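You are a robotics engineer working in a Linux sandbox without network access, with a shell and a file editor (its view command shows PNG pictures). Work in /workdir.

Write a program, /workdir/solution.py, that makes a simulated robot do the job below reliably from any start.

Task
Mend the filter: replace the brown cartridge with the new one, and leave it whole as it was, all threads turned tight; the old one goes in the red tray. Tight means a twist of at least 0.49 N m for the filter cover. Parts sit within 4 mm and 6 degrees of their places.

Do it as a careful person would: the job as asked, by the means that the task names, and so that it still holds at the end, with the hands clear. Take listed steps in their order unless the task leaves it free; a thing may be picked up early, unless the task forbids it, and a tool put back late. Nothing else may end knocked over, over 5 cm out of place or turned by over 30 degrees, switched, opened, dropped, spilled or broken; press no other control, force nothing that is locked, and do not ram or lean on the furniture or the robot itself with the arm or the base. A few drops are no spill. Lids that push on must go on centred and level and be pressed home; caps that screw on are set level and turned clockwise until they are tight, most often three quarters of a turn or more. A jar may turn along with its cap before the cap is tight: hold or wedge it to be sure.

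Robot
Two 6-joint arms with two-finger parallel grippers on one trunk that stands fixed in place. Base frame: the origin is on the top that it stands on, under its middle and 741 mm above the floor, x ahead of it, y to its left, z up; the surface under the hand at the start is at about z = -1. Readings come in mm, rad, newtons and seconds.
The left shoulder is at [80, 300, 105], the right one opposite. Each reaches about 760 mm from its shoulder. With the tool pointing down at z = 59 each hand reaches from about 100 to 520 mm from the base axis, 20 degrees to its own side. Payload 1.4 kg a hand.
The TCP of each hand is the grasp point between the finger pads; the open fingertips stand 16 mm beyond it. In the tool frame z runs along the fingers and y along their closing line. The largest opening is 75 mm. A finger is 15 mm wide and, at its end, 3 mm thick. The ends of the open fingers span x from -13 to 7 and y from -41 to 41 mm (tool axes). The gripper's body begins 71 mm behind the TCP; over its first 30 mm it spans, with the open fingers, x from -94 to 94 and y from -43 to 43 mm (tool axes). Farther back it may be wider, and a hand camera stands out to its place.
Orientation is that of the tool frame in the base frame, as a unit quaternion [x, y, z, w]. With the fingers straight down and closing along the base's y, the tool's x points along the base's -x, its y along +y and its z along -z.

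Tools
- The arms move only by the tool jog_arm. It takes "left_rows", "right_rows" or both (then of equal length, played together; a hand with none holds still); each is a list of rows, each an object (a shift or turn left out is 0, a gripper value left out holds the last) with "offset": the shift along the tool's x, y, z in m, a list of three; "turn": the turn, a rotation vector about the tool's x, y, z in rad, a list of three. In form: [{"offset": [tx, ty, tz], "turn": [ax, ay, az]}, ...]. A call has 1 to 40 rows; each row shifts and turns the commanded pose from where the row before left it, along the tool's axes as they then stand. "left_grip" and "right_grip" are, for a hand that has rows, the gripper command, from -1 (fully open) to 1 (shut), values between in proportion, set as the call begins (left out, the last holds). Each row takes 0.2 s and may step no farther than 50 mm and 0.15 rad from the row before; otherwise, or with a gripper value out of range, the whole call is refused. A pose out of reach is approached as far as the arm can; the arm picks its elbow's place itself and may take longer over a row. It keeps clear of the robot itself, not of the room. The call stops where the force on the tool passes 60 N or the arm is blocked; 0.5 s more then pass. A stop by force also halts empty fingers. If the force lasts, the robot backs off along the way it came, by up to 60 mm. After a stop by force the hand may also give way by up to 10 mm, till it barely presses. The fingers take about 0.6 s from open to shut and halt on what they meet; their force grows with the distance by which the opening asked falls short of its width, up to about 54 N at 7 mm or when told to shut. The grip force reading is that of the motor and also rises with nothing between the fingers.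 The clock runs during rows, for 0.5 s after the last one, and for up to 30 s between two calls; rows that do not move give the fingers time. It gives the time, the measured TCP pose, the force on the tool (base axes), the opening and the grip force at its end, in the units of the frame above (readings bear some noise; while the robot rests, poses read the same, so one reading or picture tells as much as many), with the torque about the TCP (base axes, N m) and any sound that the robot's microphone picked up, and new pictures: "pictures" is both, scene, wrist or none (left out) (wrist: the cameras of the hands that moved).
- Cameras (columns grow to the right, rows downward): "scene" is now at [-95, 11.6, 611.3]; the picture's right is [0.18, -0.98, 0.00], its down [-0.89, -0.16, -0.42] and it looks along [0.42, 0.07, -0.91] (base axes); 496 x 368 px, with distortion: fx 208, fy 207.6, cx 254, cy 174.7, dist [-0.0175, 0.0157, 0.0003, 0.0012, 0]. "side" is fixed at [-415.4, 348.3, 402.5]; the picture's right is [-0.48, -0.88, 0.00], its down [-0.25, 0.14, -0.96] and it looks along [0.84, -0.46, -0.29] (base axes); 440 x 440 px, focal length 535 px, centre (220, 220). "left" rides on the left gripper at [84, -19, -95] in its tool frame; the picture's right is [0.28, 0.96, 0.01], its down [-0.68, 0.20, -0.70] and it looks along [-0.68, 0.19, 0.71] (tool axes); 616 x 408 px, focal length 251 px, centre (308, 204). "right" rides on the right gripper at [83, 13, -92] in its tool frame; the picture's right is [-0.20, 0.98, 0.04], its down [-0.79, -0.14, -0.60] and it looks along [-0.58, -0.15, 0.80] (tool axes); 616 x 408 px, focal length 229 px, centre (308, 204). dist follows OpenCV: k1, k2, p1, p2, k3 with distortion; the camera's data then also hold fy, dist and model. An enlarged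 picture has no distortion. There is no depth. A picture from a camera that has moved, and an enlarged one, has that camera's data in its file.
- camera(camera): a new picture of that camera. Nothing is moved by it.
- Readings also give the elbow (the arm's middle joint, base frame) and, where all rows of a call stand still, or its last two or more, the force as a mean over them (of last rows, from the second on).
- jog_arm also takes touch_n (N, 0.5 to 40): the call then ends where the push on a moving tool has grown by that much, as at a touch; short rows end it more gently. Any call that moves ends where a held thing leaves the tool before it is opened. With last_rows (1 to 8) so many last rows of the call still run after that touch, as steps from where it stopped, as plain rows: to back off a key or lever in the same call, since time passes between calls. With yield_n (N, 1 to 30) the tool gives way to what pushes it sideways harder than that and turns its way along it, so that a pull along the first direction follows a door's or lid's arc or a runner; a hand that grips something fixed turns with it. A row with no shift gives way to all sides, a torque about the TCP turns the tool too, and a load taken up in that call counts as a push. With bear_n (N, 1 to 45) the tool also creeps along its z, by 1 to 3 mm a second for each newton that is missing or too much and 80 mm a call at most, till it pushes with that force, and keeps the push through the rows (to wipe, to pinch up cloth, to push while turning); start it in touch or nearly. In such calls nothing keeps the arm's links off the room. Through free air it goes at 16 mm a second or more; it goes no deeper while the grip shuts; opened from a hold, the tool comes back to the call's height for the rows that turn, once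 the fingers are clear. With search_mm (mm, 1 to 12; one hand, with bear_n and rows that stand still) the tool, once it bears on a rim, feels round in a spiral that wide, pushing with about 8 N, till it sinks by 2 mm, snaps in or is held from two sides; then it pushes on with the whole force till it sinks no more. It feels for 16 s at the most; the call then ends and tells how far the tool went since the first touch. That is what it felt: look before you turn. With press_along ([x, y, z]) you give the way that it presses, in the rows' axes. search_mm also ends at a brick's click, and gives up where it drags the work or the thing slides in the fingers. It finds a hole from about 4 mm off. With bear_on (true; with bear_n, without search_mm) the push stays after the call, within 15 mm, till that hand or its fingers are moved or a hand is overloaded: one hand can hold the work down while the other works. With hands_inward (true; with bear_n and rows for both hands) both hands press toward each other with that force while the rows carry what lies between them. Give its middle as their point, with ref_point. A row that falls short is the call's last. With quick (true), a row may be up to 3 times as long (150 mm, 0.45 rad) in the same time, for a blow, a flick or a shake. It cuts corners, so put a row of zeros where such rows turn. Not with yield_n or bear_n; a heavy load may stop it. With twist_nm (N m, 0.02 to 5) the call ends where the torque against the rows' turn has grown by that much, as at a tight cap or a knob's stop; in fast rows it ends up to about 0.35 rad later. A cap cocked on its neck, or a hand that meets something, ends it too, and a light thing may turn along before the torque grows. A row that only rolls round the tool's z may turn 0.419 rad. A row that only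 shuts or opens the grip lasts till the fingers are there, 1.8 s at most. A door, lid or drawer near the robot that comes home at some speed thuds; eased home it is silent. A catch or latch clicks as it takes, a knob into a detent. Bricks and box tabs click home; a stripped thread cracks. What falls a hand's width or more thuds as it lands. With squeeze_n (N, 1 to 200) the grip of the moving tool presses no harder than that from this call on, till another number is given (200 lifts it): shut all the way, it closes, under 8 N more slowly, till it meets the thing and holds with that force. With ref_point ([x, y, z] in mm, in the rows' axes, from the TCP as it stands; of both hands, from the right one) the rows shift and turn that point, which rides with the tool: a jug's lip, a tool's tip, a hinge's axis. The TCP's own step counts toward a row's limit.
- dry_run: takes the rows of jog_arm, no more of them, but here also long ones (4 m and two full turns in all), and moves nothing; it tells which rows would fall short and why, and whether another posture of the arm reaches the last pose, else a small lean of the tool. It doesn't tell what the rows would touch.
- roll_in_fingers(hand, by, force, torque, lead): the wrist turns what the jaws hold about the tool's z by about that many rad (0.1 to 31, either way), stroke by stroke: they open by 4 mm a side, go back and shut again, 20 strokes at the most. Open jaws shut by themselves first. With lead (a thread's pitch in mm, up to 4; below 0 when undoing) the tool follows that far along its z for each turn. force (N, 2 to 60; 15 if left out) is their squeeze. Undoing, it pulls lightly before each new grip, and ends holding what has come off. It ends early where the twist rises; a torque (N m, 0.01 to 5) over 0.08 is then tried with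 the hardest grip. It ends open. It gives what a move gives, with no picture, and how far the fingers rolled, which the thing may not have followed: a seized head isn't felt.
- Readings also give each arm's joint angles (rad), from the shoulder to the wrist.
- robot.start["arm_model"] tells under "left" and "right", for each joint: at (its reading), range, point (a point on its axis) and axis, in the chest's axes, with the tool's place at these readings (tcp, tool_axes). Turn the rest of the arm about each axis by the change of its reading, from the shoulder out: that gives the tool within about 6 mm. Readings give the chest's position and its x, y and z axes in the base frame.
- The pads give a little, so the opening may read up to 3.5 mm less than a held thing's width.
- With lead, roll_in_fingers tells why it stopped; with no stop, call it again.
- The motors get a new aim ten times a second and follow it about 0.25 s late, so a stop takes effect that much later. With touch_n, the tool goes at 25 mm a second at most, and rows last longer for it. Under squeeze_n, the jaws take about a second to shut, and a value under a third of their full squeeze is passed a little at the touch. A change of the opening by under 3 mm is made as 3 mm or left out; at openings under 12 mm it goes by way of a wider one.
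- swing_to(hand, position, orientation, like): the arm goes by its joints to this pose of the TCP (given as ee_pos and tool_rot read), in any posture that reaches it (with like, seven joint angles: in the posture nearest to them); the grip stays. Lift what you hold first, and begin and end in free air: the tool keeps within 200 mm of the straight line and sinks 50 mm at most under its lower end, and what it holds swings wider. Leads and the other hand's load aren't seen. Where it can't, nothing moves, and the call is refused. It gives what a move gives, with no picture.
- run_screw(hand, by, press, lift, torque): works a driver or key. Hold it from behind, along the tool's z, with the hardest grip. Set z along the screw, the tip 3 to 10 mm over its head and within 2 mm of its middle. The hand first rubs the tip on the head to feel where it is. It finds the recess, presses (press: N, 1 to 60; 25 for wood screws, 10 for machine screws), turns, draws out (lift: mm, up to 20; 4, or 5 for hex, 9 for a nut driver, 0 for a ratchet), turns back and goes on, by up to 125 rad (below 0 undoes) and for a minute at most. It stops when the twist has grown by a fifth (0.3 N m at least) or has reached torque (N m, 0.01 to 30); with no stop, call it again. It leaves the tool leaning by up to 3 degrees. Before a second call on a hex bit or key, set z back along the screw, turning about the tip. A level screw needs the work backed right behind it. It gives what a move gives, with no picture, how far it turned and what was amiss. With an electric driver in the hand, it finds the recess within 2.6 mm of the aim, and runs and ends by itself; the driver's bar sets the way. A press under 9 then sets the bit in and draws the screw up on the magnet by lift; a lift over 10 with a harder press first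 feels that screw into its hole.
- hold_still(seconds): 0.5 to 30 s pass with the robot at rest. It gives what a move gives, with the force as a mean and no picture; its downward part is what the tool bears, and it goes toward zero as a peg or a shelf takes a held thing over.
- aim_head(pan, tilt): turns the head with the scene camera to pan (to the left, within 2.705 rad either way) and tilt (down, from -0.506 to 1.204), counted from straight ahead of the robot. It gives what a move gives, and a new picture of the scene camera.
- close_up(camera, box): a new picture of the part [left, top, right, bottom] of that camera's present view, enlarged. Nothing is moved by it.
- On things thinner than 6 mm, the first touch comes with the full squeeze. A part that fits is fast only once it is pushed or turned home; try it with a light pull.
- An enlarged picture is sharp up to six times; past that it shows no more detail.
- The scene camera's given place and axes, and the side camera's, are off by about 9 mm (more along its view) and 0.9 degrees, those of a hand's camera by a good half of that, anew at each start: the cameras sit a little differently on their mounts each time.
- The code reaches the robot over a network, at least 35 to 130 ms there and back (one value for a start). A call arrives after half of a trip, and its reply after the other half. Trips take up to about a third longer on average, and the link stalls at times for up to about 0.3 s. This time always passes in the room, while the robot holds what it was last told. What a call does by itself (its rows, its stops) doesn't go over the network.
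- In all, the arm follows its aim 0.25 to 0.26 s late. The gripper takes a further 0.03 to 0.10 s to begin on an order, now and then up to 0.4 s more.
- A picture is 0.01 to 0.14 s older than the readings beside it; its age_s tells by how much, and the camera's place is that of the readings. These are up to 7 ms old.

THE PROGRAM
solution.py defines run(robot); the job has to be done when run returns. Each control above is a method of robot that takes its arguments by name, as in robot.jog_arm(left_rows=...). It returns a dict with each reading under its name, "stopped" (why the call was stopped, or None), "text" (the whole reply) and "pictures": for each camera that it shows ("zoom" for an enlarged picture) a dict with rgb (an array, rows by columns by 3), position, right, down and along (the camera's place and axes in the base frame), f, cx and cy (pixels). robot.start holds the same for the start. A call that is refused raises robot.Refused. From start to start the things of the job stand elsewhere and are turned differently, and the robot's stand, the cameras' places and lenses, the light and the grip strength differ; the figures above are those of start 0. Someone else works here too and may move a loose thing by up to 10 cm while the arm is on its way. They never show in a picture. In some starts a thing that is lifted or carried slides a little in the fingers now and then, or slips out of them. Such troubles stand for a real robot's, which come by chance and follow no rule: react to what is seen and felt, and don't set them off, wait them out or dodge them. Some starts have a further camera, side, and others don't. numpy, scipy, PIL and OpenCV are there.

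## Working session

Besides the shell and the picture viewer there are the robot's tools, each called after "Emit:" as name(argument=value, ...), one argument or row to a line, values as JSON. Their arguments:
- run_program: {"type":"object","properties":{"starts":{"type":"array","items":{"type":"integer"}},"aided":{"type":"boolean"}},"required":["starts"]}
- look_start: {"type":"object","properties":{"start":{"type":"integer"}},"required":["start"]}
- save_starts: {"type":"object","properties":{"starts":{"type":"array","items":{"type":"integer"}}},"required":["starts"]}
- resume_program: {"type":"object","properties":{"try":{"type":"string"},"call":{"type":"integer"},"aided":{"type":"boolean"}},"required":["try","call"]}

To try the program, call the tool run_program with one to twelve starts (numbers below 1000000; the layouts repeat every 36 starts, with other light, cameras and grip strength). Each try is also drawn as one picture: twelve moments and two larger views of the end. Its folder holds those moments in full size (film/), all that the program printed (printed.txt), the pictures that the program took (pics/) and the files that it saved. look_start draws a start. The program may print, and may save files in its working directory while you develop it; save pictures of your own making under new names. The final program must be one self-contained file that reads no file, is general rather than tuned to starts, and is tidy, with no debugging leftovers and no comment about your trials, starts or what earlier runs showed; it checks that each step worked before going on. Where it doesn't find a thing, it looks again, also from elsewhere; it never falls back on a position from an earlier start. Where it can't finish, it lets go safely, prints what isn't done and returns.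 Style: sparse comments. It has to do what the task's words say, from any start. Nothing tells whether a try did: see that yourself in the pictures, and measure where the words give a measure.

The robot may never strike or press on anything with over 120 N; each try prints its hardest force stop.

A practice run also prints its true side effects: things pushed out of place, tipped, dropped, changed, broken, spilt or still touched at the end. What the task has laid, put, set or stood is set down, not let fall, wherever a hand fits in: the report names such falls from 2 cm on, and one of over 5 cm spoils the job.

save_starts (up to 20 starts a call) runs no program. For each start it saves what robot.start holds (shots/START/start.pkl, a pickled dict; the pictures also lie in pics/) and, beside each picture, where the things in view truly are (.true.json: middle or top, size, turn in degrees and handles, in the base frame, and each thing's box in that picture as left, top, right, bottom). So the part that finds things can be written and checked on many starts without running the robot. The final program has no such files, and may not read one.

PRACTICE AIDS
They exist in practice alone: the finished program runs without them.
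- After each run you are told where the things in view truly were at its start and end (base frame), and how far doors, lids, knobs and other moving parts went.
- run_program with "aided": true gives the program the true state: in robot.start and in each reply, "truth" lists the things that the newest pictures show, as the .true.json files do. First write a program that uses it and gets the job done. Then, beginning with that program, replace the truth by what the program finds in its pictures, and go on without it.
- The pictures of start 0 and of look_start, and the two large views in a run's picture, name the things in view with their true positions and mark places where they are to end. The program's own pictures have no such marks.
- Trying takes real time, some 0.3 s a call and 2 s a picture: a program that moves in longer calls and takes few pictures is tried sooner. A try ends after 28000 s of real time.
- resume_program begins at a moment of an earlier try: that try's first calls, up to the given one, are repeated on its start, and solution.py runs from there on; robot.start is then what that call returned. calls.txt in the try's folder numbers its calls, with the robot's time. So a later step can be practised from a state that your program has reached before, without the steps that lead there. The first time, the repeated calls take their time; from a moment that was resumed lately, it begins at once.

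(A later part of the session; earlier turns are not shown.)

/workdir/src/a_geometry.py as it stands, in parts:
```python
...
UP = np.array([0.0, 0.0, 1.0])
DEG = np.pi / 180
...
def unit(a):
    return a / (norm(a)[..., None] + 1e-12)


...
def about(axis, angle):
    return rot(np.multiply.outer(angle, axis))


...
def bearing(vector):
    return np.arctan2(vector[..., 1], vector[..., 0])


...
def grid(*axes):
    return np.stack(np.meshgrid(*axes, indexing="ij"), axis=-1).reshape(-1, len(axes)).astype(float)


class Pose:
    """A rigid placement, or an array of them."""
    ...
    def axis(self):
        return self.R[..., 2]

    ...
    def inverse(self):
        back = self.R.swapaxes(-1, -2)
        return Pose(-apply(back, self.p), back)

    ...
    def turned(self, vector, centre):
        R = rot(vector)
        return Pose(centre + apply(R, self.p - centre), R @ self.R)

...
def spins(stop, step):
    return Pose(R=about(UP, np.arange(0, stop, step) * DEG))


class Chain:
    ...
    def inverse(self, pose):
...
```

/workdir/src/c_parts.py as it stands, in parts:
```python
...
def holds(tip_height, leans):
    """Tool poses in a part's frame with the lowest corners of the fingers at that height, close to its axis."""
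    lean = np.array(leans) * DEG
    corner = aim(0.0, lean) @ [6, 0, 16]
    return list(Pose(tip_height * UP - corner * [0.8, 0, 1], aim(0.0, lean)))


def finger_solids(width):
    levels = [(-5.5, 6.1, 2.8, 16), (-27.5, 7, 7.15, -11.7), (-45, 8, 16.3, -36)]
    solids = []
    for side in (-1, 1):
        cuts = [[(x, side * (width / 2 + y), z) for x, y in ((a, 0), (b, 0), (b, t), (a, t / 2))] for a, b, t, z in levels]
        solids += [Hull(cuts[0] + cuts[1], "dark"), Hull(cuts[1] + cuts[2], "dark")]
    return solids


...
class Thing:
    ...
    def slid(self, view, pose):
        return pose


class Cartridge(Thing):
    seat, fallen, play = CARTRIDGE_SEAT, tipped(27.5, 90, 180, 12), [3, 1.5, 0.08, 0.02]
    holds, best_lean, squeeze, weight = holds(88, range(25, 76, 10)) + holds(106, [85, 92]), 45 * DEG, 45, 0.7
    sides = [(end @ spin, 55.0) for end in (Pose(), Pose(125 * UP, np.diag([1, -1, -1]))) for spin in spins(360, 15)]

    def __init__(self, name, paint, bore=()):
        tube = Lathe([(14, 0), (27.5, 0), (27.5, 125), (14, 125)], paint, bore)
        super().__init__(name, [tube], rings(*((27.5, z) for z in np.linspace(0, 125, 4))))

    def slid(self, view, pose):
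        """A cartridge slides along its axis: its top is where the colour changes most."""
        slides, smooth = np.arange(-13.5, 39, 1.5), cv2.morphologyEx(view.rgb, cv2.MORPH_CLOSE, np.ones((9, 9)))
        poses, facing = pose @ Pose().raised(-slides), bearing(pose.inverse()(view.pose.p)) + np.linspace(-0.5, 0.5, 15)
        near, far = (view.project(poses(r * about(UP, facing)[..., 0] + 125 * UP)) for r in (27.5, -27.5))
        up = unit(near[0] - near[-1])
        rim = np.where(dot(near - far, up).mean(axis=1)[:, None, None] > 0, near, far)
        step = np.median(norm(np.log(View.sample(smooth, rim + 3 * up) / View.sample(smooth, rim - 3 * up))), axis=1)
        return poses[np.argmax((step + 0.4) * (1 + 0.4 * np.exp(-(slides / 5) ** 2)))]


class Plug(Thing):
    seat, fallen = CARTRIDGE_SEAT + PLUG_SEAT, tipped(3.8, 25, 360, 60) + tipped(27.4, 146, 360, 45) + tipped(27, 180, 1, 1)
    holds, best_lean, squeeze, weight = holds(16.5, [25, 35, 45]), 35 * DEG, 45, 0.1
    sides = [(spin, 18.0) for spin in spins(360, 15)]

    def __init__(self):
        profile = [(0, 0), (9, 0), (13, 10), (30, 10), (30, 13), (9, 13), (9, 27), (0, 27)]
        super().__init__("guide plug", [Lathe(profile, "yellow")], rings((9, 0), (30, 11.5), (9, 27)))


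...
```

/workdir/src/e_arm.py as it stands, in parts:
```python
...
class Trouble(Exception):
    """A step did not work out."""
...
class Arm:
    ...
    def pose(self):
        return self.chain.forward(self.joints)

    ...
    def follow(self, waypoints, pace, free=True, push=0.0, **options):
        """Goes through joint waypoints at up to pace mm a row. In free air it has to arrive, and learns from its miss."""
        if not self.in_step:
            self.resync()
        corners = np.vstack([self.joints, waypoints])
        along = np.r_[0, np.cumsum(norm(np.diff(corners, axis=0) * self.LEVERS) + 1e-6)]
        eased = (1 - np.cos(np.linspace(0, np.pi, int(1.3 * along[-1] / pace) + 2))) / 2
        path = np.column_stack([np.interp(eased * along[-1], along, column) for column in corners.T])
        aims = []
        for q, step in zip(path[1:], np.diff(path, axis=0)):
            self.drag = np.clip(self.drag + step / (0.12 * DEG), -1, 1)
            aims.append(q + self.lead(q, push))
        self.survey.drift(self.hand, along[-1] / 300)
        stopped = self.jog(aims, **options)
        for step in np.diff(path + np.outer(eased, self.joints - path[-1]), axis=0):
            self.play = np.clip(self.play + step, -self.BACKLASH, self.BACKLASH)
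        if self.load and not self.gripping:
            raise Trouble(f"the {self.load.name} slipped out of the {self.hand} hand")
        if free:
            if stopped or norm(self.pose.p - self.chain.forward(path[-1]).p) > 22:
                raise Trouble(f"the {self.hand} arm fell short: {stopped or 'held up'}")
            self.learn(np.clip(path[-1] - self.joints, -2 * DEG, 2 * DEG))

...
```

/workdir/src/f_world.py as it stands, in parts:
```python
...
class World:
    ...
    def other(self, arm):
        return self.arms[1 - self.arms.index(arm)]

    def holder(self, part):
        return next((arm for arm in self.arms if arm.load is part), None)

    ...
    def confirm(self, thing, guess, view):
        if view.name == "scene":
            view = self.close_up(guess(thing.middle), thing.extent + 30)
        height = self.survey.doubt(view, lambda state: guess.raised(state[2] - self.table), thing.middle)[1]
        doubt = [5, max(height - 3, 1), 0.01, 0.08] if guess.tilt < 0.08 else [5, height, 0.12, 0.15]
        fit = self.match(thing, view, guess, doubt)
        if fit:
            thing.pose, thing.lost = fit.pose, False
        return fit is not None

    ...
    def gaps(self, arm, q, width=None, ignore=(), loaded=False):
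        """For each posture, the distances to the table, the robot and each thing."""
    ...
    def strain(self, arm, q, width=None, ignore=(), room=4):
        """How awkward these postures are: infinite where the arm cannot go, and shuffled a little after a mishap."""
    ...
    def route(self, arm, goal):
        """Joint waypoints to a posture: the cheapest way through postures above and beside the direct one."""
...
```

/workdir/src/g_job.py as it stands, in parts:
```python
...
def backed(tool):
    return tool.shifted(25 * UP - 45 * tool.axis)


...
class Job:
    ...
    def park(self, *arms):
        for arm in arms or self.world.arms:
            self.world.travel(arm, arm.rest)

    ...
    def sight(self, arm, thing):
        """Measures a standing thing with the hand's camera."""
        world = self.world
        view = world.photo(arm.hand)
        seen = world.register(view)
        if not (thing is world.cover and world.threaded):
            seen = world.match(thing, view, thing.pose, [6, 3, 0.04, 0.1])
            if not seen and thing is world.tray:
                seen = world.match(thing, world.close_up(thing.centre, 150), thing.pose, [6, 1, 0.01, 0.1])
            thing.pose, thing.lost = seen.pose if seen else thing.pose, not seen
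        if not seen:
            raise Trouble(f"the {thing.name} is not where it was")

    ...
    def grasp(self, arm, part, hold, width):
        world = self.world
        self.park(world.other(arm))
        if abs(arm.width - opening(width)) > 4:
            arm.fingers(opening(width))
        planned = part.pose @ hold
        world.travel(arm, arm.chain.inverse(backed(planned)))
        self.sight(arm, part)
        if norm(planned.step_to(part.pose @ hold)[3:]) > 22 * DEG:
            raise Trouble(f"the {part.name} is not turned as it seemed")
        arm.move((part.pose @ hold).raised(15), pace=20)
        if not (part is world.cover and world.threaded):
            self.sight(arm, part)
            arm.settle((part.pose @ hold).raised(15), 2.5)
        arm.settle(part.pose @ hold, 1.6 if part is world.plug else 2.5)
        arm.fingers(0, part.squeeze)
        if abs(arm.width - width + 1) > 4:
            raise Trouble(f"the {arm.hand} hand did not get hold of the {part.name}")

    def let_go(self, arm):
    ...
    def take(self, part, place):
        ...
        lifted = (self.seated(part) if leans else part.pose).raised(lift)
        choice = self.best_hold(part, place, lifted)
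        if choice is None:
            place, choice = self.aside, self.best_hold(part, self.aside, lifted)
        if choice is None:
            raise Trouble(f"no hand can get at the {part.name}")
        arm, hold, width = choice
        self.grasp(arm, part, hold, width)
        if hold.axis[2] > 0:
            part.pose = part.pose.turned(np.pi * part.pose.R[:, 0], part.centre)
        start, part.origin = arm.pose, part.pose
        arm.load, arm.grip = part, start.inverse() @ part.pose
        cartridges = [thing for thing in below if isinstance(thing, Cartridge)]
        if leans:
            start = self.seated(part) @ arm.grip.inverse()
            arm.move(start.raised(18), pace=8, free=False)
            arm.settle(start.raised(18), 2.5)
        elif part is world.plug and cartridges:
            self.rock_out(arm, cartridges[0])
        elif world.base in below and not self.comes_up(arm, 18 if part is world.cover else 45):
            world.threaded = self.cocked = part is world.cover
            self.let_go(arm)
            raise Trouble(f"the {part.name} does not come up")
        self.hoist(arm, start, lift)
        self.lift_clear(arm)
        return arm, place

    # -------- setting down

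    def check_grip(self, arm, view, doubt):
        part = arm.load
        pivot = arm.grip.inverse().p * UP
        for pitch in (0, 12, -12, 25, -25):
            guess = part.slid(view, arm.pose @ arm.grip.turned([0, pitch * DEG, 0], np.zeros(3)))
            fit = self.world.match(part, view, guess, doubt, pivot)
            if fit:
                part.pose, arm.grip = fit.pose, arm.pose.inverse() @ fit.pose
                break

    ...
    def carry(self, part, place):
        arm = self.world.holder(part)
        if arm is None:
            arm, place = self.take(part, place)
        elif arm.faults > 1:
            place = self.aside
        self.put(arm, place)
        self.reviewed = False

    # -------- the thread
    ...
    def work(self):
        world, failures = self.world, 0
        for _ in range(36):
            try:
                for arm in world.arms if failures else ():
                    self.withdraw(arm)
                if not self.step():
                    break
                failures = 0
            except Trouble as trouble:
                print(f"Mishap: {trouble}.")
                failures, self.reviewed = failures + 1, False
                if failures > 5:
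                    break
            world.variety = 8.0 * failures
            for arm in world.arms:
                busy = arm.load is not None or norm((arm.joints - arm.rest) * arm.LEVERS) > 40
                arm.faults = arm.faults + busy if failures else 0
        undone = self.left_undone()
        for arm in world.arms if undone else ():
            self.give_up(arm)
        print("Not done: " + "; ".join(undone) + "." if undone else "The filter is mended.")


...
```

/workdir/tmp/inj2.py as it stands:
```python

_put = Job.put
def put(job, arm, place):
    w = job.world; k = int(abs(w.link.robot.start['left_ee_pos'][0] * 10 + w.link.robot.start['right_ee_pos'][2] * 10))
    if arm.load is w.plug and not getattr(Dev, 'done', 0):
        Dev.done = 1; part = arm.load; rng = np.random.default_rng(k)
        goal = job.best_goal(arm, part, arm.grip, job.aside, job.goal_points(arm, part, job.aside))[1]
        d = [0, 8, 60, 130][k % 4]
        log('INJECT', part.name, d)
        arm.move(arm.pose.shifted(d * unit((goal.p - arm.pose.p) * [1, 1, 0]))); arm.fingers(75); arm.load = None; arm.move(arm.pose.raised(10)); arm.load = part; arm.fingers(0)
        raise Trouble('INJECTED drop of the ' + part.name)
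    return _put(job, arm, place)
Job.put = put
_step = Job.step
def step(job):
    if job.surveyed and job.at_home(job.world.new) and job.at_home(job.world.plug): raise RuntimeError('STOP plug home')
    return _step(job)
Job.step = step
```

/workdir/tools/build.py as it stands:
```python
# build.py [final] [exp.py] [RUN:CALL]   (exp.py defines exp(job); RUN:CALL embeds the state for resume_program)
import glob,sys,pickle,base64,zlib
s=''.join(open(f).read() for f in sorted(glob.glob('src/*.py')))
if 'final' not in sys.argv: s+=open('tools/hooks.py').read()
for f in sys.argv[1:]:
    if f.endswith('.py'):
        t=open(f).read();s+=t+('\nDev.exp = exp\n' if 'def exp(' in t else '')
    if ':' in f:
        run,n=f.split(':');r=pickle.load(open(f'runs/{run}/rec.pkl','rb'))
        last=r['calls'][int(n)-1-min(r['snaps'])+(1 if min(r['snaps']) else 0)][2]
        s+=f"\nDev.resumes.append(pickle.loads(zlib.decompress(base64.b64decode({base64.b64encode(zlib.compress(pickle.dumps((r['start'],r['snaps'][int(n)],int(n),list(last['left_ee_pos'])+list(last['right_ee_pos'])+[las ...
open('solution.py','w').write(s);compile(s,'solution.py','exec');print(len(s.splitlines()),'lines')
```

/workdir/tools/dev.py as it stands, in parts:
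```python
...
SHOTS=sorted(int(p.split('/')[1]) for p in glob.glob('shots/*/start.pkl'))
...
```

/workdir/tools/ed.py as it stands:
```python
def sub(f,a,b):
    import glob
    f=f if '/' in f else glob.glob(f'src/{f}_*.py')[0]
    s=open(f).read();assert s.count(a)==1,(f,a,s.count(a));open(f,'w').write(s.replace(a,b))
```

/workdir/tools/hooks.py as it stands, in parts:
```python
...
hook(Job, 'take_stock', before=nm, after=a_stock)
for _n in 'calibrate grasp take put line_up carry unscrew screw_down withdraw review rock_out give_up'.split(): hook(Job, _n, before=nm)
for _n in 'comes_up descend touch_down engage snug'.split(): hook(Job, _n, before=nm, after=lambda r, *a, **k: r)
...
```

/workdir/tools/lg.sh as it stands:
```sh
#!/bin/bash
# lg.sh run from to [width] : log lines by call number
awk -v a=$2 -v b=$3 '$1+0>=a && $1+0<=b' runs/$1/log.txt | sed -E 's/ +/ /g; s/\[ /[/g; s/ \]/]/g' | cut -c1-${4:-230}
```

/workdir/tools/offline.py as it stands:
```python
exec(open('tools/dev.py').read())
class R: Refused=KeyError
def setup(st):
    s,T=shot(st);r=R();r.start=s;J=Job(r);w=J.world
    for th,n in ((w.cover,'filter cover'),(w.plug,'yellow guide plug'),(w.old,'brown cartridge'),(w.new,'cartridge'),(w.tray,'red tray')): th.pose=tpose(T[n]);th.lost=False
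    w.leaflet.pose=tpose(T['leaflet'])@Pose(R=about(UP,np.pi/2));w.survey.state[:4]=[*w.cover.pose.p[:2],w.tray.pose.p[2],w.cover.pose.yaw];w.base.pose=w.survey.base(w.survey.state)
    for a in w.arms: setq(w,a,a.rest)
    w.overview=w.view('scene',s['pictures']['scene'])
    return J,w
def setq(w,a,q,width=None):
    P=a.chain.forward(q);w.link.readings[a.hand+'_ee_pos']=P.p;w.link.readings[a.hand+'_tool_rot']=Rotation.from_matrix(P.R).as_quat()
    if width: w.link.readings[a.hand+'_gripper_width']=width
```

```bash
cd /workdir && tools/lg.sh 031_start180 258 320 170 | grep -aE "plug|TROUB" | head -30; python3 tools/cases.py '03[01]_*' "thing in ('new cartridge','cover') and 0.3<q<0.66" 9 400 | cut -c1-200
```

```text
 260 474 TROUBLE INJECTED drop of the guide plug
 273 479 match> guide plug scene ok q0.61 L164 d[2.3 -1.6 0.1][0.1 -0.1 -0.0] at[313.1 -31.2 143.6] y67 t0.0 T[304 -27 150] y-61 t5 
 274 479 carry guide plug
 274 479 take guide plug
 274 479 grasp left guide plug
 276 485 match> guide plug left NO q0.41 L92 d[2.1 -0.3 1.6][-0.8 -0.1 -0.0] at[315.2 -31.4 145.1] y67 t0.7 T[304 -27 150] y-61 t5 
 276 485 TROUBLE the guide plug is not where it was
 289 492 match> guide plug scene ok q0.61 L164 d[0.1 -0.1 0.1][0.0 -0.1 -0.0] at[313.2 -31.3 143.7] y67 t0.1 T[304 -27 150] y-61 t5 
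 290 492 carry guide plug
 290 492 take guide plug
 290 492 grasp right guide plug
 293 500 match> guide plug right ok q0.84 L226 d[-2.9 1.0 2.0][1.3 -3.1 0.0] at[310.3 -30.3 145.7] y68 t3.4 T[304 -27 150] y-61 t5 
 295 502 match> guide plug right ok q0.96 L236 d[-1.2 0.9 0.9][0.3 -0.8 -0.0] at[309.1 -29.4 146.6] y68 t4.3 T[304 -27 150] y-61 t5 
 304 516 match> guide plug right ok q0.97 L198 d[0.5 -0.0 0.2][-0.1 0.6 0.0] at[309.4 -29.3 184.3] y68 t3.9 T[304 -27 188] y-62 t4 
 306 522 match> guide plug right ok q0.97 L202 d[0.0 -0.6 -0.3][0.0 -0.0 0.0] at[289.9 -220.7 43.7] y0 t0.1 T[292 -215 47] y-129 t1 
 319 538 match> guide plug right ok q0.90 L228 d[6.0 1.4 -2.4][-0.6 0.6 -0.0] at[296.0 -218.6 9.7] y0 t0.8 T[298 -212 12] y-129 t0 
('cover', 'wrist', False) 7 old [0.56 0.58 0.61] new [0.53 0.55 0.77 0.89] shift [1.36 2.71]
('cover', 'wrist', True) 8 old [0.37 0.39 0.57] new [0.4  0.44 0.58 0.63] shift [1.02 2.68]
('new cartridge', 'wrist', True) 10 old [0.36 0.44 0.5 ] new [0.38 0.45 0.53 0.63] shift [0.23 0.39]
```

View /workdir/tmp/a.png

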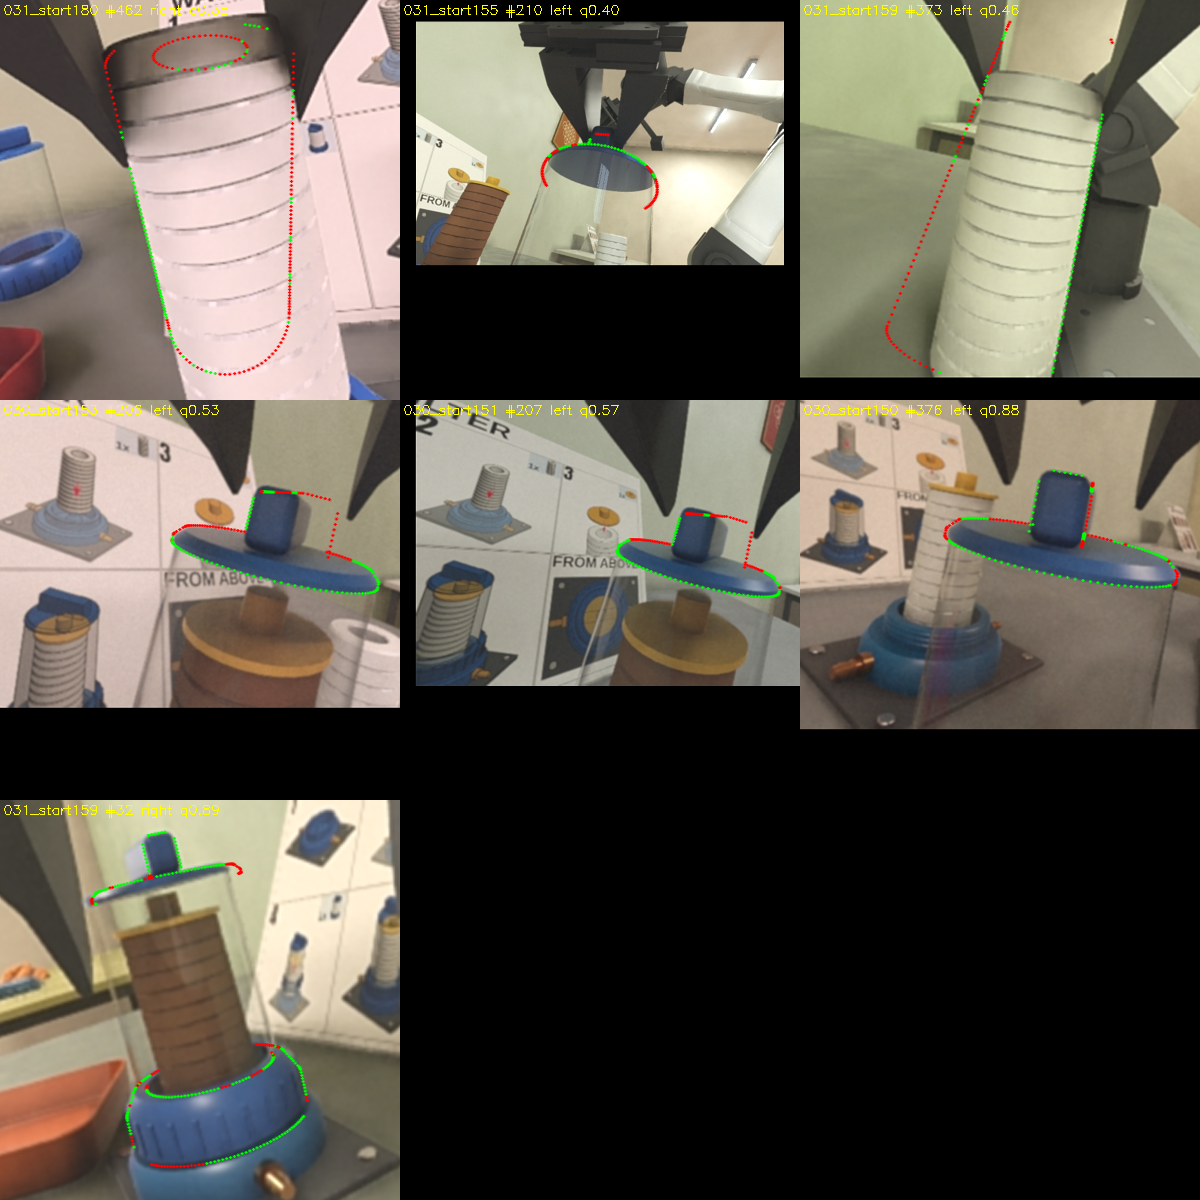

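```bash
cd /workdir && tools/lg.sh 031_start180 456 472 175 | head -32; echo; tools/lg.sh 031_start159 368 384 175 | head -28
```

```text
 456 667 follow> r[453 -277 98] az-2 ln45 e[0.4 -1.8 0.0]0.4 F[0 0 2] Tz-0.07 w75 
 457 669 fingers> r 0 -> 54.1 force 42.3 at[453.2 -277.1 98.6] 
 458 671 follow> r[454 -277 117] az-1 ln45 e[1.1 -0.0 0.2]0.2 F[-1 2 -4] Tz-0.03 w54 B[459 -276 75] T[459 -266 79] y-92 t1 
 459 672 follow> r[454 -277 137] az-1 ln45 e[0.7 -0.1 2.1]0.2 F[-0 1 -4] Tz-0.05 w54 B[459 -276 95] T[459 -266 98] y-92 t1 
 460 672 match> new cartridge right ok q0.84 L210 d[-0.1 -1.6 0.1][0.7 0.2 -0.0] at[458.6 -278.0 95.5] y0 t0.5 T[459 -266 98] y-92 t1 
 460 672 put right
 461 676 follow> r[310 -34 171] az44 ln46 e[1.2 -0.7 0.7]0.5 F[5 5 2] Tz-0.05 w54 B[314 -31 130] T[306 -27 129] y-47 t0 
 461 676 line_up right
 462 676 match> filter right NO q0.53 L32 d[0.7 -0.7 0.4][0.0 0.1 -0.0] at[312.9 -31.0 20.6] y68 t0.1 
 462 676 match> new cartridge right NO q0.60 L148 d[0.0 -0.0 0.1][-0.0 0.0 -0.0] at[313.7 -30.8 129.6] y45 t0.3 T[307 -27 129] y-47 t0 
 462 676 match> new cartridge right NO q0.54 L172 d[6.6 6.5 -0.8][7.8 -7.8 -0.0] at[313.7 -30.8 125.6] y44 t0.7 T[307 -27 129] y-47 t0 
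 462 676 match> new cartridge right NO q0.45 L132 d[-1.6 -0.3 -0.3][0.4 1.8 0.0] at[318.1 -25.2 131.2] y44 t11.4 T[307 -27 129] y-47 t0 
 462 676 match> new cartridge right NO q0.51 L112 d[3.7 0.3 -0.7][-1.4 -3.5 0.1] at[302.9 -44.8 125.1] y43 t23.4 T[307 -27 129] y-47 t0 
 462 676 match> new cartridge right NO q0.36 L156 d[-2.2 1.4 -1.3][1.6 3.2 0.1] at[325.3 -15.8 128.8] y44 t24.4 T[307 -27 129] y-47 t0 
 463 678 follow> r[309 -33 159] az44 ln46 e[0.6 -0.1 1.3]0.3 F[1 -0 2] Tz-0.1 w54 B[313 -30 118] T[306 -26 118] y-47 t0 
 464 679 follow> r[309 -33 159] az44 ln46 e[0.4 0.1 0.8]0.2 F[2 -1 2] Tz0.0 w54 B[313 -30 118] T[306 -26 118] y-47 t0 
 464 679 descend right
 465 680 follow> r[308 -34 147] az44 ln45 e[-0.3 -0.4 0.8]0.3 F[0 -1 2] Tz0.03 w54 B[312 -31 106] T[305 -27 106] y-47 t1 
 466 682 follow> r[308 -34 134] az44 ln45 e[-0.3 -0.4 0.5]0.2 F[0 -0 2] Tz0.1 w54 B[312 -31 93] T[306 -27 93] y-47 t0 
 466 682 descend> True 
 466 682 touch_down right
 467 684 follow> r[309 -33 122] az44 ln46 e[0.4 0.5 2.0]0.3 F[-0 -0 3] Tz0.04 w54 B[313 -30 81] T[306 -26 81] y-47 t0 
 468 685 follow> r[309 -33 122] az44 ln46 e[0.5 0.7 4.5]0.4 F[-1 -0 5] Tz-0.03 w54 B[313 -29 81] T[307 -26 82] y-47 t0 
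 469 686 follow> r[309 -33 122] az44 ln46 e[-0.2 -0.1 -0.3]0.1 F[-0 1 6] Tz-0.04 w54 B[313 -30 80] T[307 -26 82] y-47 t0 
 469 686 touch_down> True 
 472 689 fingers> r 64 -> 64.1 force 0.1 at[309.4 -32.3 122.4] 

 368 606 follow> l[125 -219 115] az-105 ln55 e[-0.9 -0.4 -3.7]0.8 F[2 -7 0] Tz0.02 w75 
 369 606 follow> l[125 -218 117] az-105 ln56 e[-1.0 0.1 -2.0]0.3 F[1 -8 1] Tz0.08 w75 
 370 608 follow> l[126 -219 102] az-105 ln56 e[-0.1 -0.2 -1.6]0.1 F[-1 -0 4] Tz0.08 w75 
 371 610 fingers> l 0 -> 53.2 force 41.1 at[126.1 -219.0 101.8] 
 372 612 follow> l[127 -220 132] az-105 ln56 e[1.2 -1.2 2.9]0.4 F[-1 2 -5] Tz0.04 w53 B[125 -228 95] T[131 -224 57] y90 t1 
 373 612 match> new cartridge left NO q0.51 L150 d[0.1 3.3 -0.7][3.7 -0.4 0.0] at[125.5 -224.8 94.2] y0 t2.5 T[131 -224 57] y90 t1 
 373 612 match> new cartridge left NO q0.46 L128 d[0.3 2.1 -0.2][2.8 -1.1 -0.0] at[127.8 -218.2 93.8] y-0 t13.8 T[131 -224 57] y90 t1 
 373 612 match> new cartridge left NO q0.57 L164 d[-1.3 0.9 0.0][0.4 1.9 -0.0] at[122.1 -234.5 97.4] y-0 t13.4 T[131 -224 57] y90 t1 
 373 612 match> new cartridge left NO q0.45 L118 d[-0.5 -2.3 -0.7][-2.0 -0.5 -0.0] at[129.2 -214.3 94.3] y-1 t22.0 T[131 -224 57] y90 t1 
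 373 612 match> new cartridge left NO q0.50 L140 d[-2.2 -0.2 0.4][-0.1 3.2 -0.1] at[119.5 -242.1 103.6] y-2 t27.3 T[131 -224 57] y90 t1 
 373 612 put left
 373 612 route> 2 legs, least gap -3 
 374 618 follow> l[306 -76 162] az-15 ln55 e[-0.4 1.1 -0.0]0.4 F[-0 -1 3] Tz-0.08 w53 B[313 -78 124] T[314 -77 92] y179 t2 
 374 618 line_up left
 375 618 match> filter left NO q0.56 L170 d[0.5 -0.7 2.7][-0.4 0.2 -0.1] at[313.7 -79.8 18.3] y86 t0.4 
 375 618 match> new cartridge left ok q0.87 L278 d[-2.2 -0.3 -0.8][-0.3 1.8 0.0] at[310.3 -78.3 97.6] y90 t2.0 T[314 -77 92] y179 t2 
 376 620 follow> l[307 -77 174] az-14 ln56 e[0.3 0.2 -1.6]0.4 F[-1 5 -4] Tz-0.04 w53 B[313 -79 110] T[316 -77 104] y179 t1 
 377 620 follow> l[307 -76 175] az-14 ln56 e[0.3 1.0 -0.4]0.3 F[0 3 -4] Tz-0.05 w53 B[313 -78 112] T[316 -76 105] y180 t1 
 378 622 follow> l[307 -78 178] az-14 ln57 e[0.4 -0.4 2.4]0.5 F[1 -4 -1] Tz-0.02 w53 B[314 -80 115] T[317 -79 108] y180 t1 
 379 622 follow> l[306 -78 178] az-15 ln57 e[-0.0 -0.6 1.8]0.4 F[-1 -1 1] Tz0.06 w53 B[313 -80 114] T[316 -79 107] y179 t0 
 380 622 match> filter left NO q0.48 L70 d[0.6 -0.2 4.1][-0.2 0.2 0.3] at[313.8 -79.3 19.6] y86 t0.3 
 380 622 match> new cartridge left ok q0.86 L274 d[-0.1 -0.0 -0.0][0.0 -0.1 0.0] at[313.3 -80.2 113.8] y90 t0.4 T[316 -79 107] y179 t0 
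 381 624 follow> l[305 -77 174] az-14 ln56 e[-1.4 0.1 -2.0]0.6 F[-1 3 -1] Tz0.03 w53 B[311 -79 110] T[314 -78 104] y179 t1 
 382 625 follow> l[307 -78 176] az-15 ln57 e[0.7 -1.2 -0.1]0.3 F[1 -5 1] Tz-0.12 w53 B[314 -81 112] T[317 -80 106] y180 t0 
 383 626 follow> l[307 -76 178] az-15 ln57 e[0.1 1.0 2.1]0.5 F[3 -6 1] Tz-0.05 w53 B[313 -79 114] T[317 -77 107] y180 t0 
 384 627 follow> l[307 -76 174] az-14 ln57 e[0.9 1.0 -1.9]0.3 F[-1 6 -3] Tz-0.08 w53 B[314 -78 110] T[317 -77 104] y180 t1 
 384 627 descend left
```

```bash
cd /workdir && python3 - <<'E'
exec(open('tools/ed.py').read())
sub('c','''    sides = [(end @ spin, 55.0) for end in (Pose(), Pose(125 * UP, np.diag([1, -1, -1]))) for spin in spins(360, 15)]
''','''    flip = Pose(125 * UP, np.diag([1, -1, -1]))
    sides = all_round(Pose(), 55.0) + all_round(flip, 55.0)
''')
sub('c','''    sides = [(spin, 18.0) for spin in spins(360, 15)]
''','''    flip, knob, spigot = Pose(24 * UP, np.diag([1, -1, -1])), 18.0, 24.5
    sides = all_round(Pose(), knob) + all_round(flip, spigot)
''')
sub('c','''def finger_solids''','''def all_round(end, width):
    return [(end @ spin, width) for spin in spins(360, 15)]


def finger_solids''')
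sub('f',"max(height - 3, 1), 0.01, 0.08]","max(height - 3, 1), 1.5 / thing.extent, 0.08]")
sub('g',"[6, 3, 0.04, 0.1]","[6, 6 if world.holder(thing) else 3, 3 / thing.extent, 0.1]")
sub('g','''        self.park(world.other(arm))
        if abs''','''        if not world.holder(part):
            self.park(world.other(arm))
        if abs''')
sub('g','''        if abs(arm.width - width + 1) > 4:
''','''        if part is world.plug:  # both of its ends look alike, but one is thicker
            felt = min(part.knob, part.spigot, key=lambda end: abs(arm.width - end + 1))
            part.pose, width = part.pose if felt == width else part.pose @ part.flip, felt
        if abs(arm.width - width + 1) > 4:
''')
sub('g','''        if hold.axis[2] > 0:
            part.pose = part.pose.turned(np.pi * part.pose.R[:, 0], part.centre)
''','''        if isinstance(part, Cartridge) and hold.p[2] < part.middle[2]:
            part.pose = part.pose @ part.flip
''')
sub('g','''    # -------- setting down
''','''    def turn_over(self, giver):
        """Holds the plug out by its spigot, for the other hand to take its knob."""
        world, plug, taker = self.world, giver.load, self.world.other(giver)
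        across = about(np.cross(UP, unit(taker.foot - giver.foot)), 90 * DEG)
        offers = Pose(grid([140, 200, 260], [-80, 0, 80], [120, 200, 280])[:, None], across) @ spins(360, 30)
        given, taken = offers @ giver.grip.inverse(), offers @ plug.holds[-1]
        costs = [sum(world.strain(arm, arm.chain.inverse(poses)) for poses in (tools, backed(tools)))
                 for arm, tools in ((giver, given), (taker, taken))]
        cost = costs[0][:, :, None] + costs[1][:, None, :]
        if not np.isfinite(cost.min()):
            raise Trouble("there is no room to turn the guide plug over")
        point, give, take = np.unravel_index(cost.argmin(), cost.shape)
        world.travel(giver, giver.chain.inverse(given[point, give]))
        plug.pose = giver.pose @ giver.grip
        self.grasp(taker, plug, offers[point, give].inverse() @ taken[point, take], plug.knob)
        giver.load, taker.load, taker.grip = None, plug, taker.pose.inverse() @ plug.pose
        self.let_go(giver)
        self.park(giver)
        return taker

    # -------- setting down
''')
sub('g','''        for pitch in (0, 12, -12, 25, -25):
            guess = part.slid(view, arm.pose @ arm.grip.turned([0, pitch * DEG, 0], np.zeros(3)))
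''','''        for pitch, slide in ((0, 0), (12, 0), (-12, 0), (25, 0), (-25, 0), (0, 16), (0, 32)):
            guess = part.slid(view, arm.pose @ arm.grip.turned([0, pitch * DEG, 0], np.zeros(3)) @ Pose(-slide * UP))
''')
sub('g','''            place = self.aside
        self.put(arm, place)''','''            place = self.aside
        if part is self.world.plug and arm.grip.axis[2] > 0:
            arm = self.turn_over(arm)
        self.put(arm, place)''')
sub('g','''                for arm in world.arms if failures else ():
''','''                for arm in sorted(world.arms, key=lambda one: one.load is not None) if failures else ():
''')
sub('e','''        if self.load and not self.gripping:
''','''        if self.load and (not self.gripping or "held thing left" in (stopped or "")):
''')
s=open('tools/hooks.py').read().replace("rock_out give_up","rock_out give_up turn_over");open('tools/hooks.py','w').write(s)
E
grep -a "held thing" runs/031_start159/log.txt | cut -c1-250 | head -3
cat > tmp/p4.py <<'E'
exec(open('tools/offline.py').read())
for st in SHOTS[:10]:
    J,w=setup(st);plug=w.plug
    for giver in w.arms:
        taker=w.other(giver);giver.load=plug;giver.grip=(plug.flip@plug.holds[st%3]).inverse()
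        def travel(arm,q): w.route(arm,q);setq(w,arm,q,24);P=arm.pose;print(st,arm.hand,P.p,'az%.0f ln%.0f'%(bearing(P.axis)/DEG,180-P.tilt/DEG),np.round(q/DEG),end=' ')
        w.travel=travel
        def grasp(arm,part,hold,width):
            travel(arm,arm.chain.inverse(backed(part.pose@hold)));print(w.gaps(arm,arm.chain.inverse(part.pose@hold),50)[:3]);raise KeyError
        J.grasp=grasp
        try: J.turn_over(giver)
        except KeyError: pass
        giver.load=None
        for a in w.arms: setq(w,a,a.rest,75)
E
python3 tmp/p4.py 2>&1 | cut -c1-220
```

```text
 344  582    TEXT ['stopped in row 5 (left hand): the held thing left the tool; the commanded pose is now the measured one']
 344  582    TROUBLE the left arm fell short: stopped in row 5 (left hand): the held thing left the tool; the commanded pose is now the measured one
0 left [259.47   9.54 279.08] az-77 ln111 [ 33. -16. 154. -76.  50.  52.] 0 right [222.52 -63.87 305.  ] az45 ln90 [ 49. -58. 148.  -0.  94.  90.] [ 65.9    5.09 167.54]
0 right [259.47  -9.54 279.08] az77 ln111 [ 33. -16. 154. -76.  50.  52.] 0 left [227.55  63.88 286.26] az-49 ln111 [ 43. -52. 167. -46.  85.  70.] [ 65.9    1.88 148.87]
1 left [257.06  89.08 278.29] az-59 ln107 [ 19. -41. 164. -54.  52.  78.] 1 right [227.55  16.16 286.26] az49 ln111 [ 61. -26. 160. -65. 101.  64.] [ 67.9    0.74 191.3 ]
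1 right [257.05 -89.04 278.3 ] az59 ln107 [ 19. -41. 164. -54.  52.  78.] 1 left [227.57 -16.1  286.26] az-49 ln111 [ 61. -26. 160. -65. 101.  64.] [ 67.9    0.74 191.59]
2 left [255.07   8.03 277.17] az-49 ln111 [ 50. -26. 162. -67.  91.  67.] 2 right [227.5  -63.89 286.26] az49 ln111 [ 43. -52. 167. -46.  85.  70.] [ 72.1    0.78 148.83]
2 right [255.09  -8.05 277.17] az49 ln111 [ 50. -26. 162. -67.  91.  67.] 2 left [227.5   63.84 286.26] az-49 ln111 [ 43. -52. 167. -46.  85.  70.] [ 72.1    0.77 148.86]
3 left [199.47   9.54 279.08] az-77 ln111 [ 44. -33. 161. -64.  60.  46.] 3 right [162.52 -63.87 305.  ] az45 ln90 [ 80. -66. 148.   7. 125.  90.] [ 72.1    5.08 144.63]
3 right [259.47  -9.54 279.08] az77 ln111 [ 33. -16. 154. -76.  50.  52.] 3 left [227.55  63.88 286.26] az-49 ln111 [ 43. -52. 167. -46.  85.  70.] [ 72.1    1.88 148.86]
4 left [257.06  89.08 278.29] az-59 ln107 [ 19. -41. 164. -54.  52.  78.] 4 right [227.57  16.15 286.26] az49 ln111 [ 61. -26. 160. -65. 101.  64.] [ 69.     0.74 191.48]
4 right [257.05 -89.07 278.3 ] az59 ln107 [ 19. -41. 164. -54.  52.  78.] 4 left [227.58 -16.13 286.26] az-49 ln111 [ 61. -26. 160. -65. 101.  64.] [ 69.     0.74 191.43]
5 left [255.11   8.06 277.17] az-49 ln111 [ 50. -26. 162. -67.  91.  68.] 5 right [222.59 -63.93 305.  ] az45 ln90 [ 49. -58. 148.  -0.  94.  90.] [ 70.     2.65 167.52]
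5 right [255.14  71.92 277.17] az49 ln111 [ 62.  -7. 150. -74. 102.  63.] 5 left [241.3  143.86 337.46] az-63 ln52 [  3. -30. 100.  78.  47.  94.] [ 70.    11.96 164.93]
6 left [259.46   9.52 279.09] az-77 ln111 [ 33. -16. 154. -76.  50.  52.] 6 right [227.53 -63.89 286.27] az49 ln111 [ 43. -52. 167. -46.  85.  70.] [ 71.9    1.87 148.92]
6 right [259.47  -9.54 279.08] az77 ln111 [ 33. -16. 154. -76.  50.  52.] 6 left [227.52  63.85 286.26] az-49 ln111 [ 43. -52. 167. -46.  85.  70.] [ 71.9    1.87 148.93]
7 left [257.05  89.04 278.29] az-59 ln107 [ 19. -41. 164. -54.  52.  78.] 7 right [227.5   16.14 286.26] az49 ln111 [ 61. -26. 160. -65. 101.  64.] [ 68.8    0.72 191.45]
7 right [257.03 -88.99 278.3 ] az59 ln107 [ 19. -41. 164. -54.  52.  78.] 7 left [227.52 -16.07 286.26] az-49 ln111 [ 61. -26. 160. -65. 101.  64.] [ 68.8    0.74 191.48]
8 left [255.1    8.05 277.17] az-49 ln111 [ 50. -26. 162. -67.  91.  67.] 8 right [227.53 -63.87 286.26] az49 ln111 [ 43. -52. 167. -46.  85.  70.] [ 75.1    0.78 148.69]
8 right [255.09  -8.05 277.17] az49 ln111 [ 50. -26. 162. -67.  91.  67.] 8 left [227.53  63.88 286.26] az-49 ln111 [ 43. -52. 167. -46.  85.  70.] [ 75.1    0.79 148.8 ]
9 left [259.5    9.58 279.08] az-77 ln111 [ 33. -16. 154. -76.  50.  52.] 9 right [227.53 -63.78 286.26] az49 ln111 [ 43. -52. 167. -46.  85.  70.] [ 69.2    1.86 148.96]
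9 right [259.45  -9.5  279.08] az77 ln111 [ 33. -16. 154. -76.  50.  52.] 9 left [227.58  63.98 286.26] az-49 ln111 [ 43. -52. 168. -46.  84.  70.] [ 69.2    1.89 148.54]
```

```bash
cd /workdir && python3 - <<'E'
exec(open('tools/ed.py').read())
sub('g','offers @ plug.holds[-1]','offers @ plug.holds[1]')
E
tail -5 tmp/inj2.py > tmp/stop2.py; cat tmp/stop2.py | head -3; python3 tmp/p4.py 2>&1 | cut -c1-220 | head -6; python3 tools/build.py tmp/stop2.py 031_start160:233 031_start157:236 031_start121:235; ls runs | tail -3
```

```text
_step = Job.step
def step(job):
    if job.surveyed and job.at_home(job.world.new) and job.at_home(job.world.plug): raise RuntimeError('STOP plug home')
0 left [199.47   9.54 279.08] az-77 ln111 [ 44. -33. 161. -64.  60.  46.] 0 right [174.7  -69.91 290.39] az59 ln107 [ 47. -69. 164. -22.  79.  68.] [ 65.9    1.84 133.08]
0 right [199.47  -9.54 279.08] az77 ln111 [ 44. -33. 161. -64.  60.  46.] 0 left [174.7   69.91 290.39] az-59 ln107 [ 47. -69. 164. -22.  79.  68.] [ 65.9    1.84 132.97]
1 left [197.07   9.07 278.3 ] az-59 ln107 [ 57. -42. 163. -47.  88.  65.] 1 right [174.72 -69.89 290.39] az59 ln107 [ 47. -69. 164. -22.  79.  68.] [ 67.9    0.68 132.88]
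1 right [197.04  -9.04 278.3 ] az59 ln107 [ 56. -42. 163. -47.  88.  65.] 1 left [174.72  69.94 290.39] az-59 ln107 [ 47. -69. 164. -22.  79.  68.] [ 67.9    0.69 133.18]
2 left [255.07   8.03 277.17] az-49 ln111 [ 50. -26. 162. -67.  91.  67.] 2 right [234.65 -69.93 290.39] az59 ln107 [ 29. -48. 162. -43.  62.  74.] [ 72.1    0.73 163.97]
2 right [255.09  -8.05 277.17] az49 ln111 [ 50. -26. 162. -67.  91.  67.] 2 left [234.66  69.87 290.39] az-59 ln107 [ 29. -48. 162. -43.  62.  74.] [ 72.1    0.72 164.  ]
1946 lines
031_start162
031_start163
031_start180
```

Emit:
resume_program(
  try="031_start160",
  call=233,
  aided=true,
)

```text
start 160: the program ran to its end; ended at 604 s after 142 calls; force stops 0; side effects: none; picture: runs/032_start160/film.png
truly, at the start (base frame, mm): cartridge middle [292.0, -188.0, 61.0], turned 144.0 degrees; yellow guide plug middle [302.0, -73.0, 147.0], turned -104.0 degrees; filter cover middle [302.0, -73.0, 110.0], turned -104.0 degrees; brown cartridge middle [302.0, -73.0, 81.0], turned -104.0 degrees; scrap top [267.0, 138.0, 3.0], turned -119.0 degrees; red tray middle [267.0, 138.0, 16.0], turned -119.0 degrees; leaflet middle [581.0, -50.0, 131.0], turned -106.0 degrees
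truly, at the end (base frame, mm): cartridge middle [302.0, -73.0, 81.0], turned 142.0 degrees; yellow guide plug middle [303.0, -74.0, 147.0], turned -6.0 degrees; filter cover middle [352.0, 319.0, 80.0], turned -180.0 degrees; brown cartridge middle [269.0, 137.0, 65.0], turned -105.0 degrees; scrap top [267.0, 138.0, 3.0], turned -119.0 degrees; red tray middle [267.0, 138.0, 16.0], turned -119.0 degrees; leaflet middle [581.0, -50.0, 131.0], turned -106.0 degrees
Mishap: the guide plug slipped out of the right hand.
CRASH RuntimeError: STOP plug home
```

```bash
cd /workdir && grep -a -A62 -m1 "take guide plug" runs/032_start160/log.txt | sed -E 's/ +/ /g' | cut -c1-165; grep -a -n turn_over runs/032_start160/log.txt
```

```text
 333 530 take guide plug
 333 530 grasp right guide plug
 334 533 fingers> r 50 -> 50.4 force 0.1 at[301.4 -302.4 307.3] 
 335 536 follow> r[478 -341 91] az-15 ln36 e[-1.7 1.1 -2.7]0.2 F[-0 1 2] Tz0.06 w50 
 336 536 match> guide plug right ok q0.91 L236 d[-9.8 -1.3 0.6][-0.9 -0.2 -0.0] at[498.7 -351.5 13.0] y0 t1.7 T[502 -342 12] y-83 t180 
 337 538 follow> r[496 -350 47] az-16 ln36 e[1.4 0.3 -0.1]0.1 F[-0 1 3] Tz-0.01 w50 
 338 538 match> guide plug right ok q0.76 L188 d[-1.9 1.5 1.5][0.3 0.9 -0.0] at[496.8 -350.1 14.5] y0 t1.1 T[502 -342 12] y-83 t180 
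 339 539 follow> r[493 -350 47] az-17 ln36 e[0.0 -0.9 -1.7]0.2 F[-4 0 -2] Tz0.01 w50 
 340 540 follow> r[493 -349 34] az-17 ln35 e[-0.6 -0.6 0.2]0.2 F[0 0 2] Tz-0.04 w50 
 341 542 fingers> r 0 -> 24.2 force 41.1 at[493.8 -349.3 34.2] 
 342 543 follow> r[496 -349 52] az-16 ln36 e[2.5 0.5 0.3]0.4 F[-0 -0 -3] Tz-0.01 w24 B[499 -350 29] T[504 -342 29] y-83 t180 
 343 545 follow> r[495 -350 70] az-17 ln36 e[0.7 -1.2 0.8]0.6 F[-1 -1 -4] Tz0.07 w24 B[498 -351 47] T[502 -344 47] y-84 t180 
 344 545 match> guide plug right ok q0.91 L224 d[-0.4 -0.4 -1.1][-0.0 0.2 -0.0] at[497.2 -351.8 46.3] y-1 t178.6 T[502 -344 47] y-84 t180 
 344 545 turn_over right
 345 554 follow> r[259 -11 280] az63 ln114 e[0.5 -0.1 2.3]0.5 F[4 2 0] Tz-0.1 w24 B[261 13 282] T[257 16 279] y2 t90 
 345 554 grasp left guide plug
 346 555 fingers> l 50 -> 49.9 force 0.1 at[298.0 302.0 298.6] 
 347 560 follow> l[235 71 296] az-59 ln107 e[-0.5 1.1 3.8]0.3 F[3 0 3] Tz0.12 w50 
 348 560 match> guide plug left ok q0.94 L236 d[2.5 -0.7 -2.3][-0.6 -0.0 2.5] at[262.3 12.7 280.8] y3 t90.2 T[256 16 279] y2 t90 
 349 563 follow> l[258 32 292] az-57 ln107 e[-0.8 0.1 -1.6]0.3 F[-3 4 -2] Tz-0.08 w50 
 350 563 match> guide plug left ok q0.90 L216 d[2.3 -0.6 -2.2][-0.7 -0.0 2.3] at[262.0 12.8 280.9] y3 t90.3 T[256 16 279] y2 t90 
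 351 564 follow> l[258 32 279] az-56 ln107 e[-0.5 -0.4 0.2]0.2 F[1 2 4] Tz-0.08 w50 
 352 566 fingers> l 0 -> 17.0 force 40.6 at[258.2 31.2 279.0] 
 355 569 fingers> r 56 -> 56.2 force 0.1 at[259.3 -10.9 280.7] 
 356 572 follow> r[241 -46 286] az63 ln114 e[0.2 0.9 -0.8]0.3 F[3 5 0] Tz-0.12 w56 
 357 576 follow> r[299 -300 301] az0 ln55 e[-0.7 -0.3 0.8]0.5 F[0 2 -4] Tz0.05 w56 
 357 576 put left
 358 584 follow> l[304 -74 200] az-60 ln35 e[-0.6 -0.9 1.7]0.2 F[2 -0 2] Tz0.02 w17 B[306 -77 181] T[302 -74 181] y-5 t0 
 358 584 line_up left
 359 584 match> filter left NO q0.63 L102 d[-0.4 0.8 -0.4][-0.1 0.1 0.0] at[305.0 -75.3 20.4] y76 t0.1 
 359 584 match> guide plug left ok q0.97 L202 d[-0.7 0.8 -0.1][0.1 0.3 0.0] at[304.9 -76.1 181.0] y-90 t0.2 T[302 -74 181] y-5 t0 
 360 584 match> filter left NO q0.57 L92 d[-0.2 0.8 -0.5][-0.1 0.1 0.0] at[305.1 -75.3 20.3] y76 t0.1 
 360 584 match> new cartridge left ok q0.97 L350 d[-0.6 1.1 -1.1][0.1 0.0 -0.0] at[305.3 -74.8 80.3] y-0 t0.2 T[302 -73 81] y142 t0 
 361 587 follow> l[304 -74 182] az-60 ln35 e[0.1 -1.1 -3.3]0.5 F[4 -6 4] Tz-0.01 w17 B[306 -76 163] T[302 -74 162] y-6 t1 
 362 588 follow> l[305 -74 183] az-60 ln35 e[0.4 -1.0 -1.9]0.3 F[3 -4 1] Tz-0.09 w17 B[306 -76 164] T[302 -74 164] y-6 t0 
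 363 589 follow> l[304 -73 184] az-60 ln35 e[-0.6 -0.1 -1.1]0.3 F[2 -3 0] Tz-0.04 w17 B[305 -75 165] T[302 -73 164] y-5 t0 
 363 589 descend left
 364 590 follow> l[305 -74 177] az-60 ln35 e[0.4 -1.0 -0.1]0.1 F[4 -7 3] Tz0.07 w17 B[306 -76 158] T[302 -74 157] y-5 t0 
 364 590 descend> True 
 364 590 touch_down left
 365 592 follow> l[305 -74 167] az-60 ln36 e[0.3 -0.9 3.1]0.6 F[2 -6 3] Tz0.06 w17 B[306 -76 148] T[303 -74 147] y-6 t1 
 366 594 follow> l[302 -71 164] az-60 ln36 e[-2.2 2.3 -2.3]0.2 F[2 -4 14] Tz0.06 w17 B[304 -74 146] T[301 -72 148] y-6 t1 
 367 595 follow> l[302 -71 155] az-60 ln34 e[-2.3 2.6 -12.0]2.5 F[-2 4 22] Tz-0.12 w17 B[303 -73 136] T[303 -74 147] y-6 t0 
 368 596 follow> l[304 -74 166] az-60 ln36 e[-0.4 -0.3 -0.8]0.4 F[2 -2 3] Tz-0.08 w17 B[305 -76 147] T[303 -74 147] y-6 t0 
 368 596 touch_down> True 
 371 599 fingers> l 27 -> 26.9 force 0.0 at[303.1 -74.8 165.4] 
 372 600 follow> l[303 -75 171] az-61 ln36 e[0.3 -0.5 2.7]0.3 F[-3 6 -4] Tz-0.01 w27 
 373 602 fingers> l 49 -> 49.0 force 0.2 at[303.9 -74.8 171.3] 
 374 604 follow> l[291 -52 231] az-60 ln36 e[-0.0 0.2 -1.5]0.1 F[-1 -1 -4] Tz0.09 w49 
 375 604 match> filter left NO q0.63 L110 d[-0.5 0.3 -0.7][0.0 -0.1 -0.3] at[304.8 -75.9 20.1] y76 t0.1 
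 375 604 match> guide plug left ok q0.87 L224 d[0.8 -1.5 1.1][-0.3 -0.1 0.0] at[306.4 -76.4 147.4] y-90 t0.4 T[303 -74 147] y-6 t0 
 375 604 Traceback (most recent call last):
 File "solution.py", line 1929, in run
 else: _run(p)
 ~~~~^^^
 File "solution.py", line 1810, in run
 Job(robot).work()
 ~~~~~~~~~~~~~~~^^
 File "solution.py", line 1791, in work
 if not self.step():
 ~~~~~~~~~^^
 File "solution.py", line 1938, in step
 if job.surveyed and job.at_home(job.world.new) and job.at_home(job.world.plug): raise RuntimeError('STOP plug home')
121: 344  545   turn_over right
```

Emit:
resume_program(
  try="031_start157",
  call=236,
  aided=true,
)

```text
start 157: the program ran to its end; ended at 684 s after 190 calls; force stops 0; side effects: none; picture: runs/033_start157/film.png
truly, at the start (base frame, mm): cartridge middle [226.0, -68.0, 57.0], turned -49.0 degrees; yellow guide plug middle [322.0, -57.0, 143.0], turned -96.0 degrees; filter cover middle [322.0, -57.0, 106.0], turned -96.0 degrees; brown cartridge middle [322.0, -57.0, 77.0], turned -96.0 degrees; scrap top [244.0, 232.0, -1.0], turned -122.0 degrees; red tray middle [244.0, 232.0, 12.0], turned -122.0 degrees; leaflet middle [614.0, -85.0, 127.0], turned -100.0 degrees
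truly, at the end (base frame, mm): cartridge middle [323.0, -58.0, 77.0], turned -49.0 degrees; yellow guide plug middle [323.0, -59.0, 143.0], turned -176.0 degrees; filter cover middle [351.0, 387.0, 76.0], turned -164.0 degrees; brown cartridge middle [245.0, 232.0, 61.0], turned -58.0 degrees; scrap top [244.0, 232.0, -1.0], turned -122.0 degrees; leaflet middle [614.0, -85.0, 127.0], turned -100.0 degrees; red tray middle [244.0, 232.0, 12.0], turned -122.0 degrees
Mishap: the guide plug slipped out of the right hand.
Mishap: the left hand did not get hold of the guide plug.
CRASH RuntimeError: STOP plug home
```

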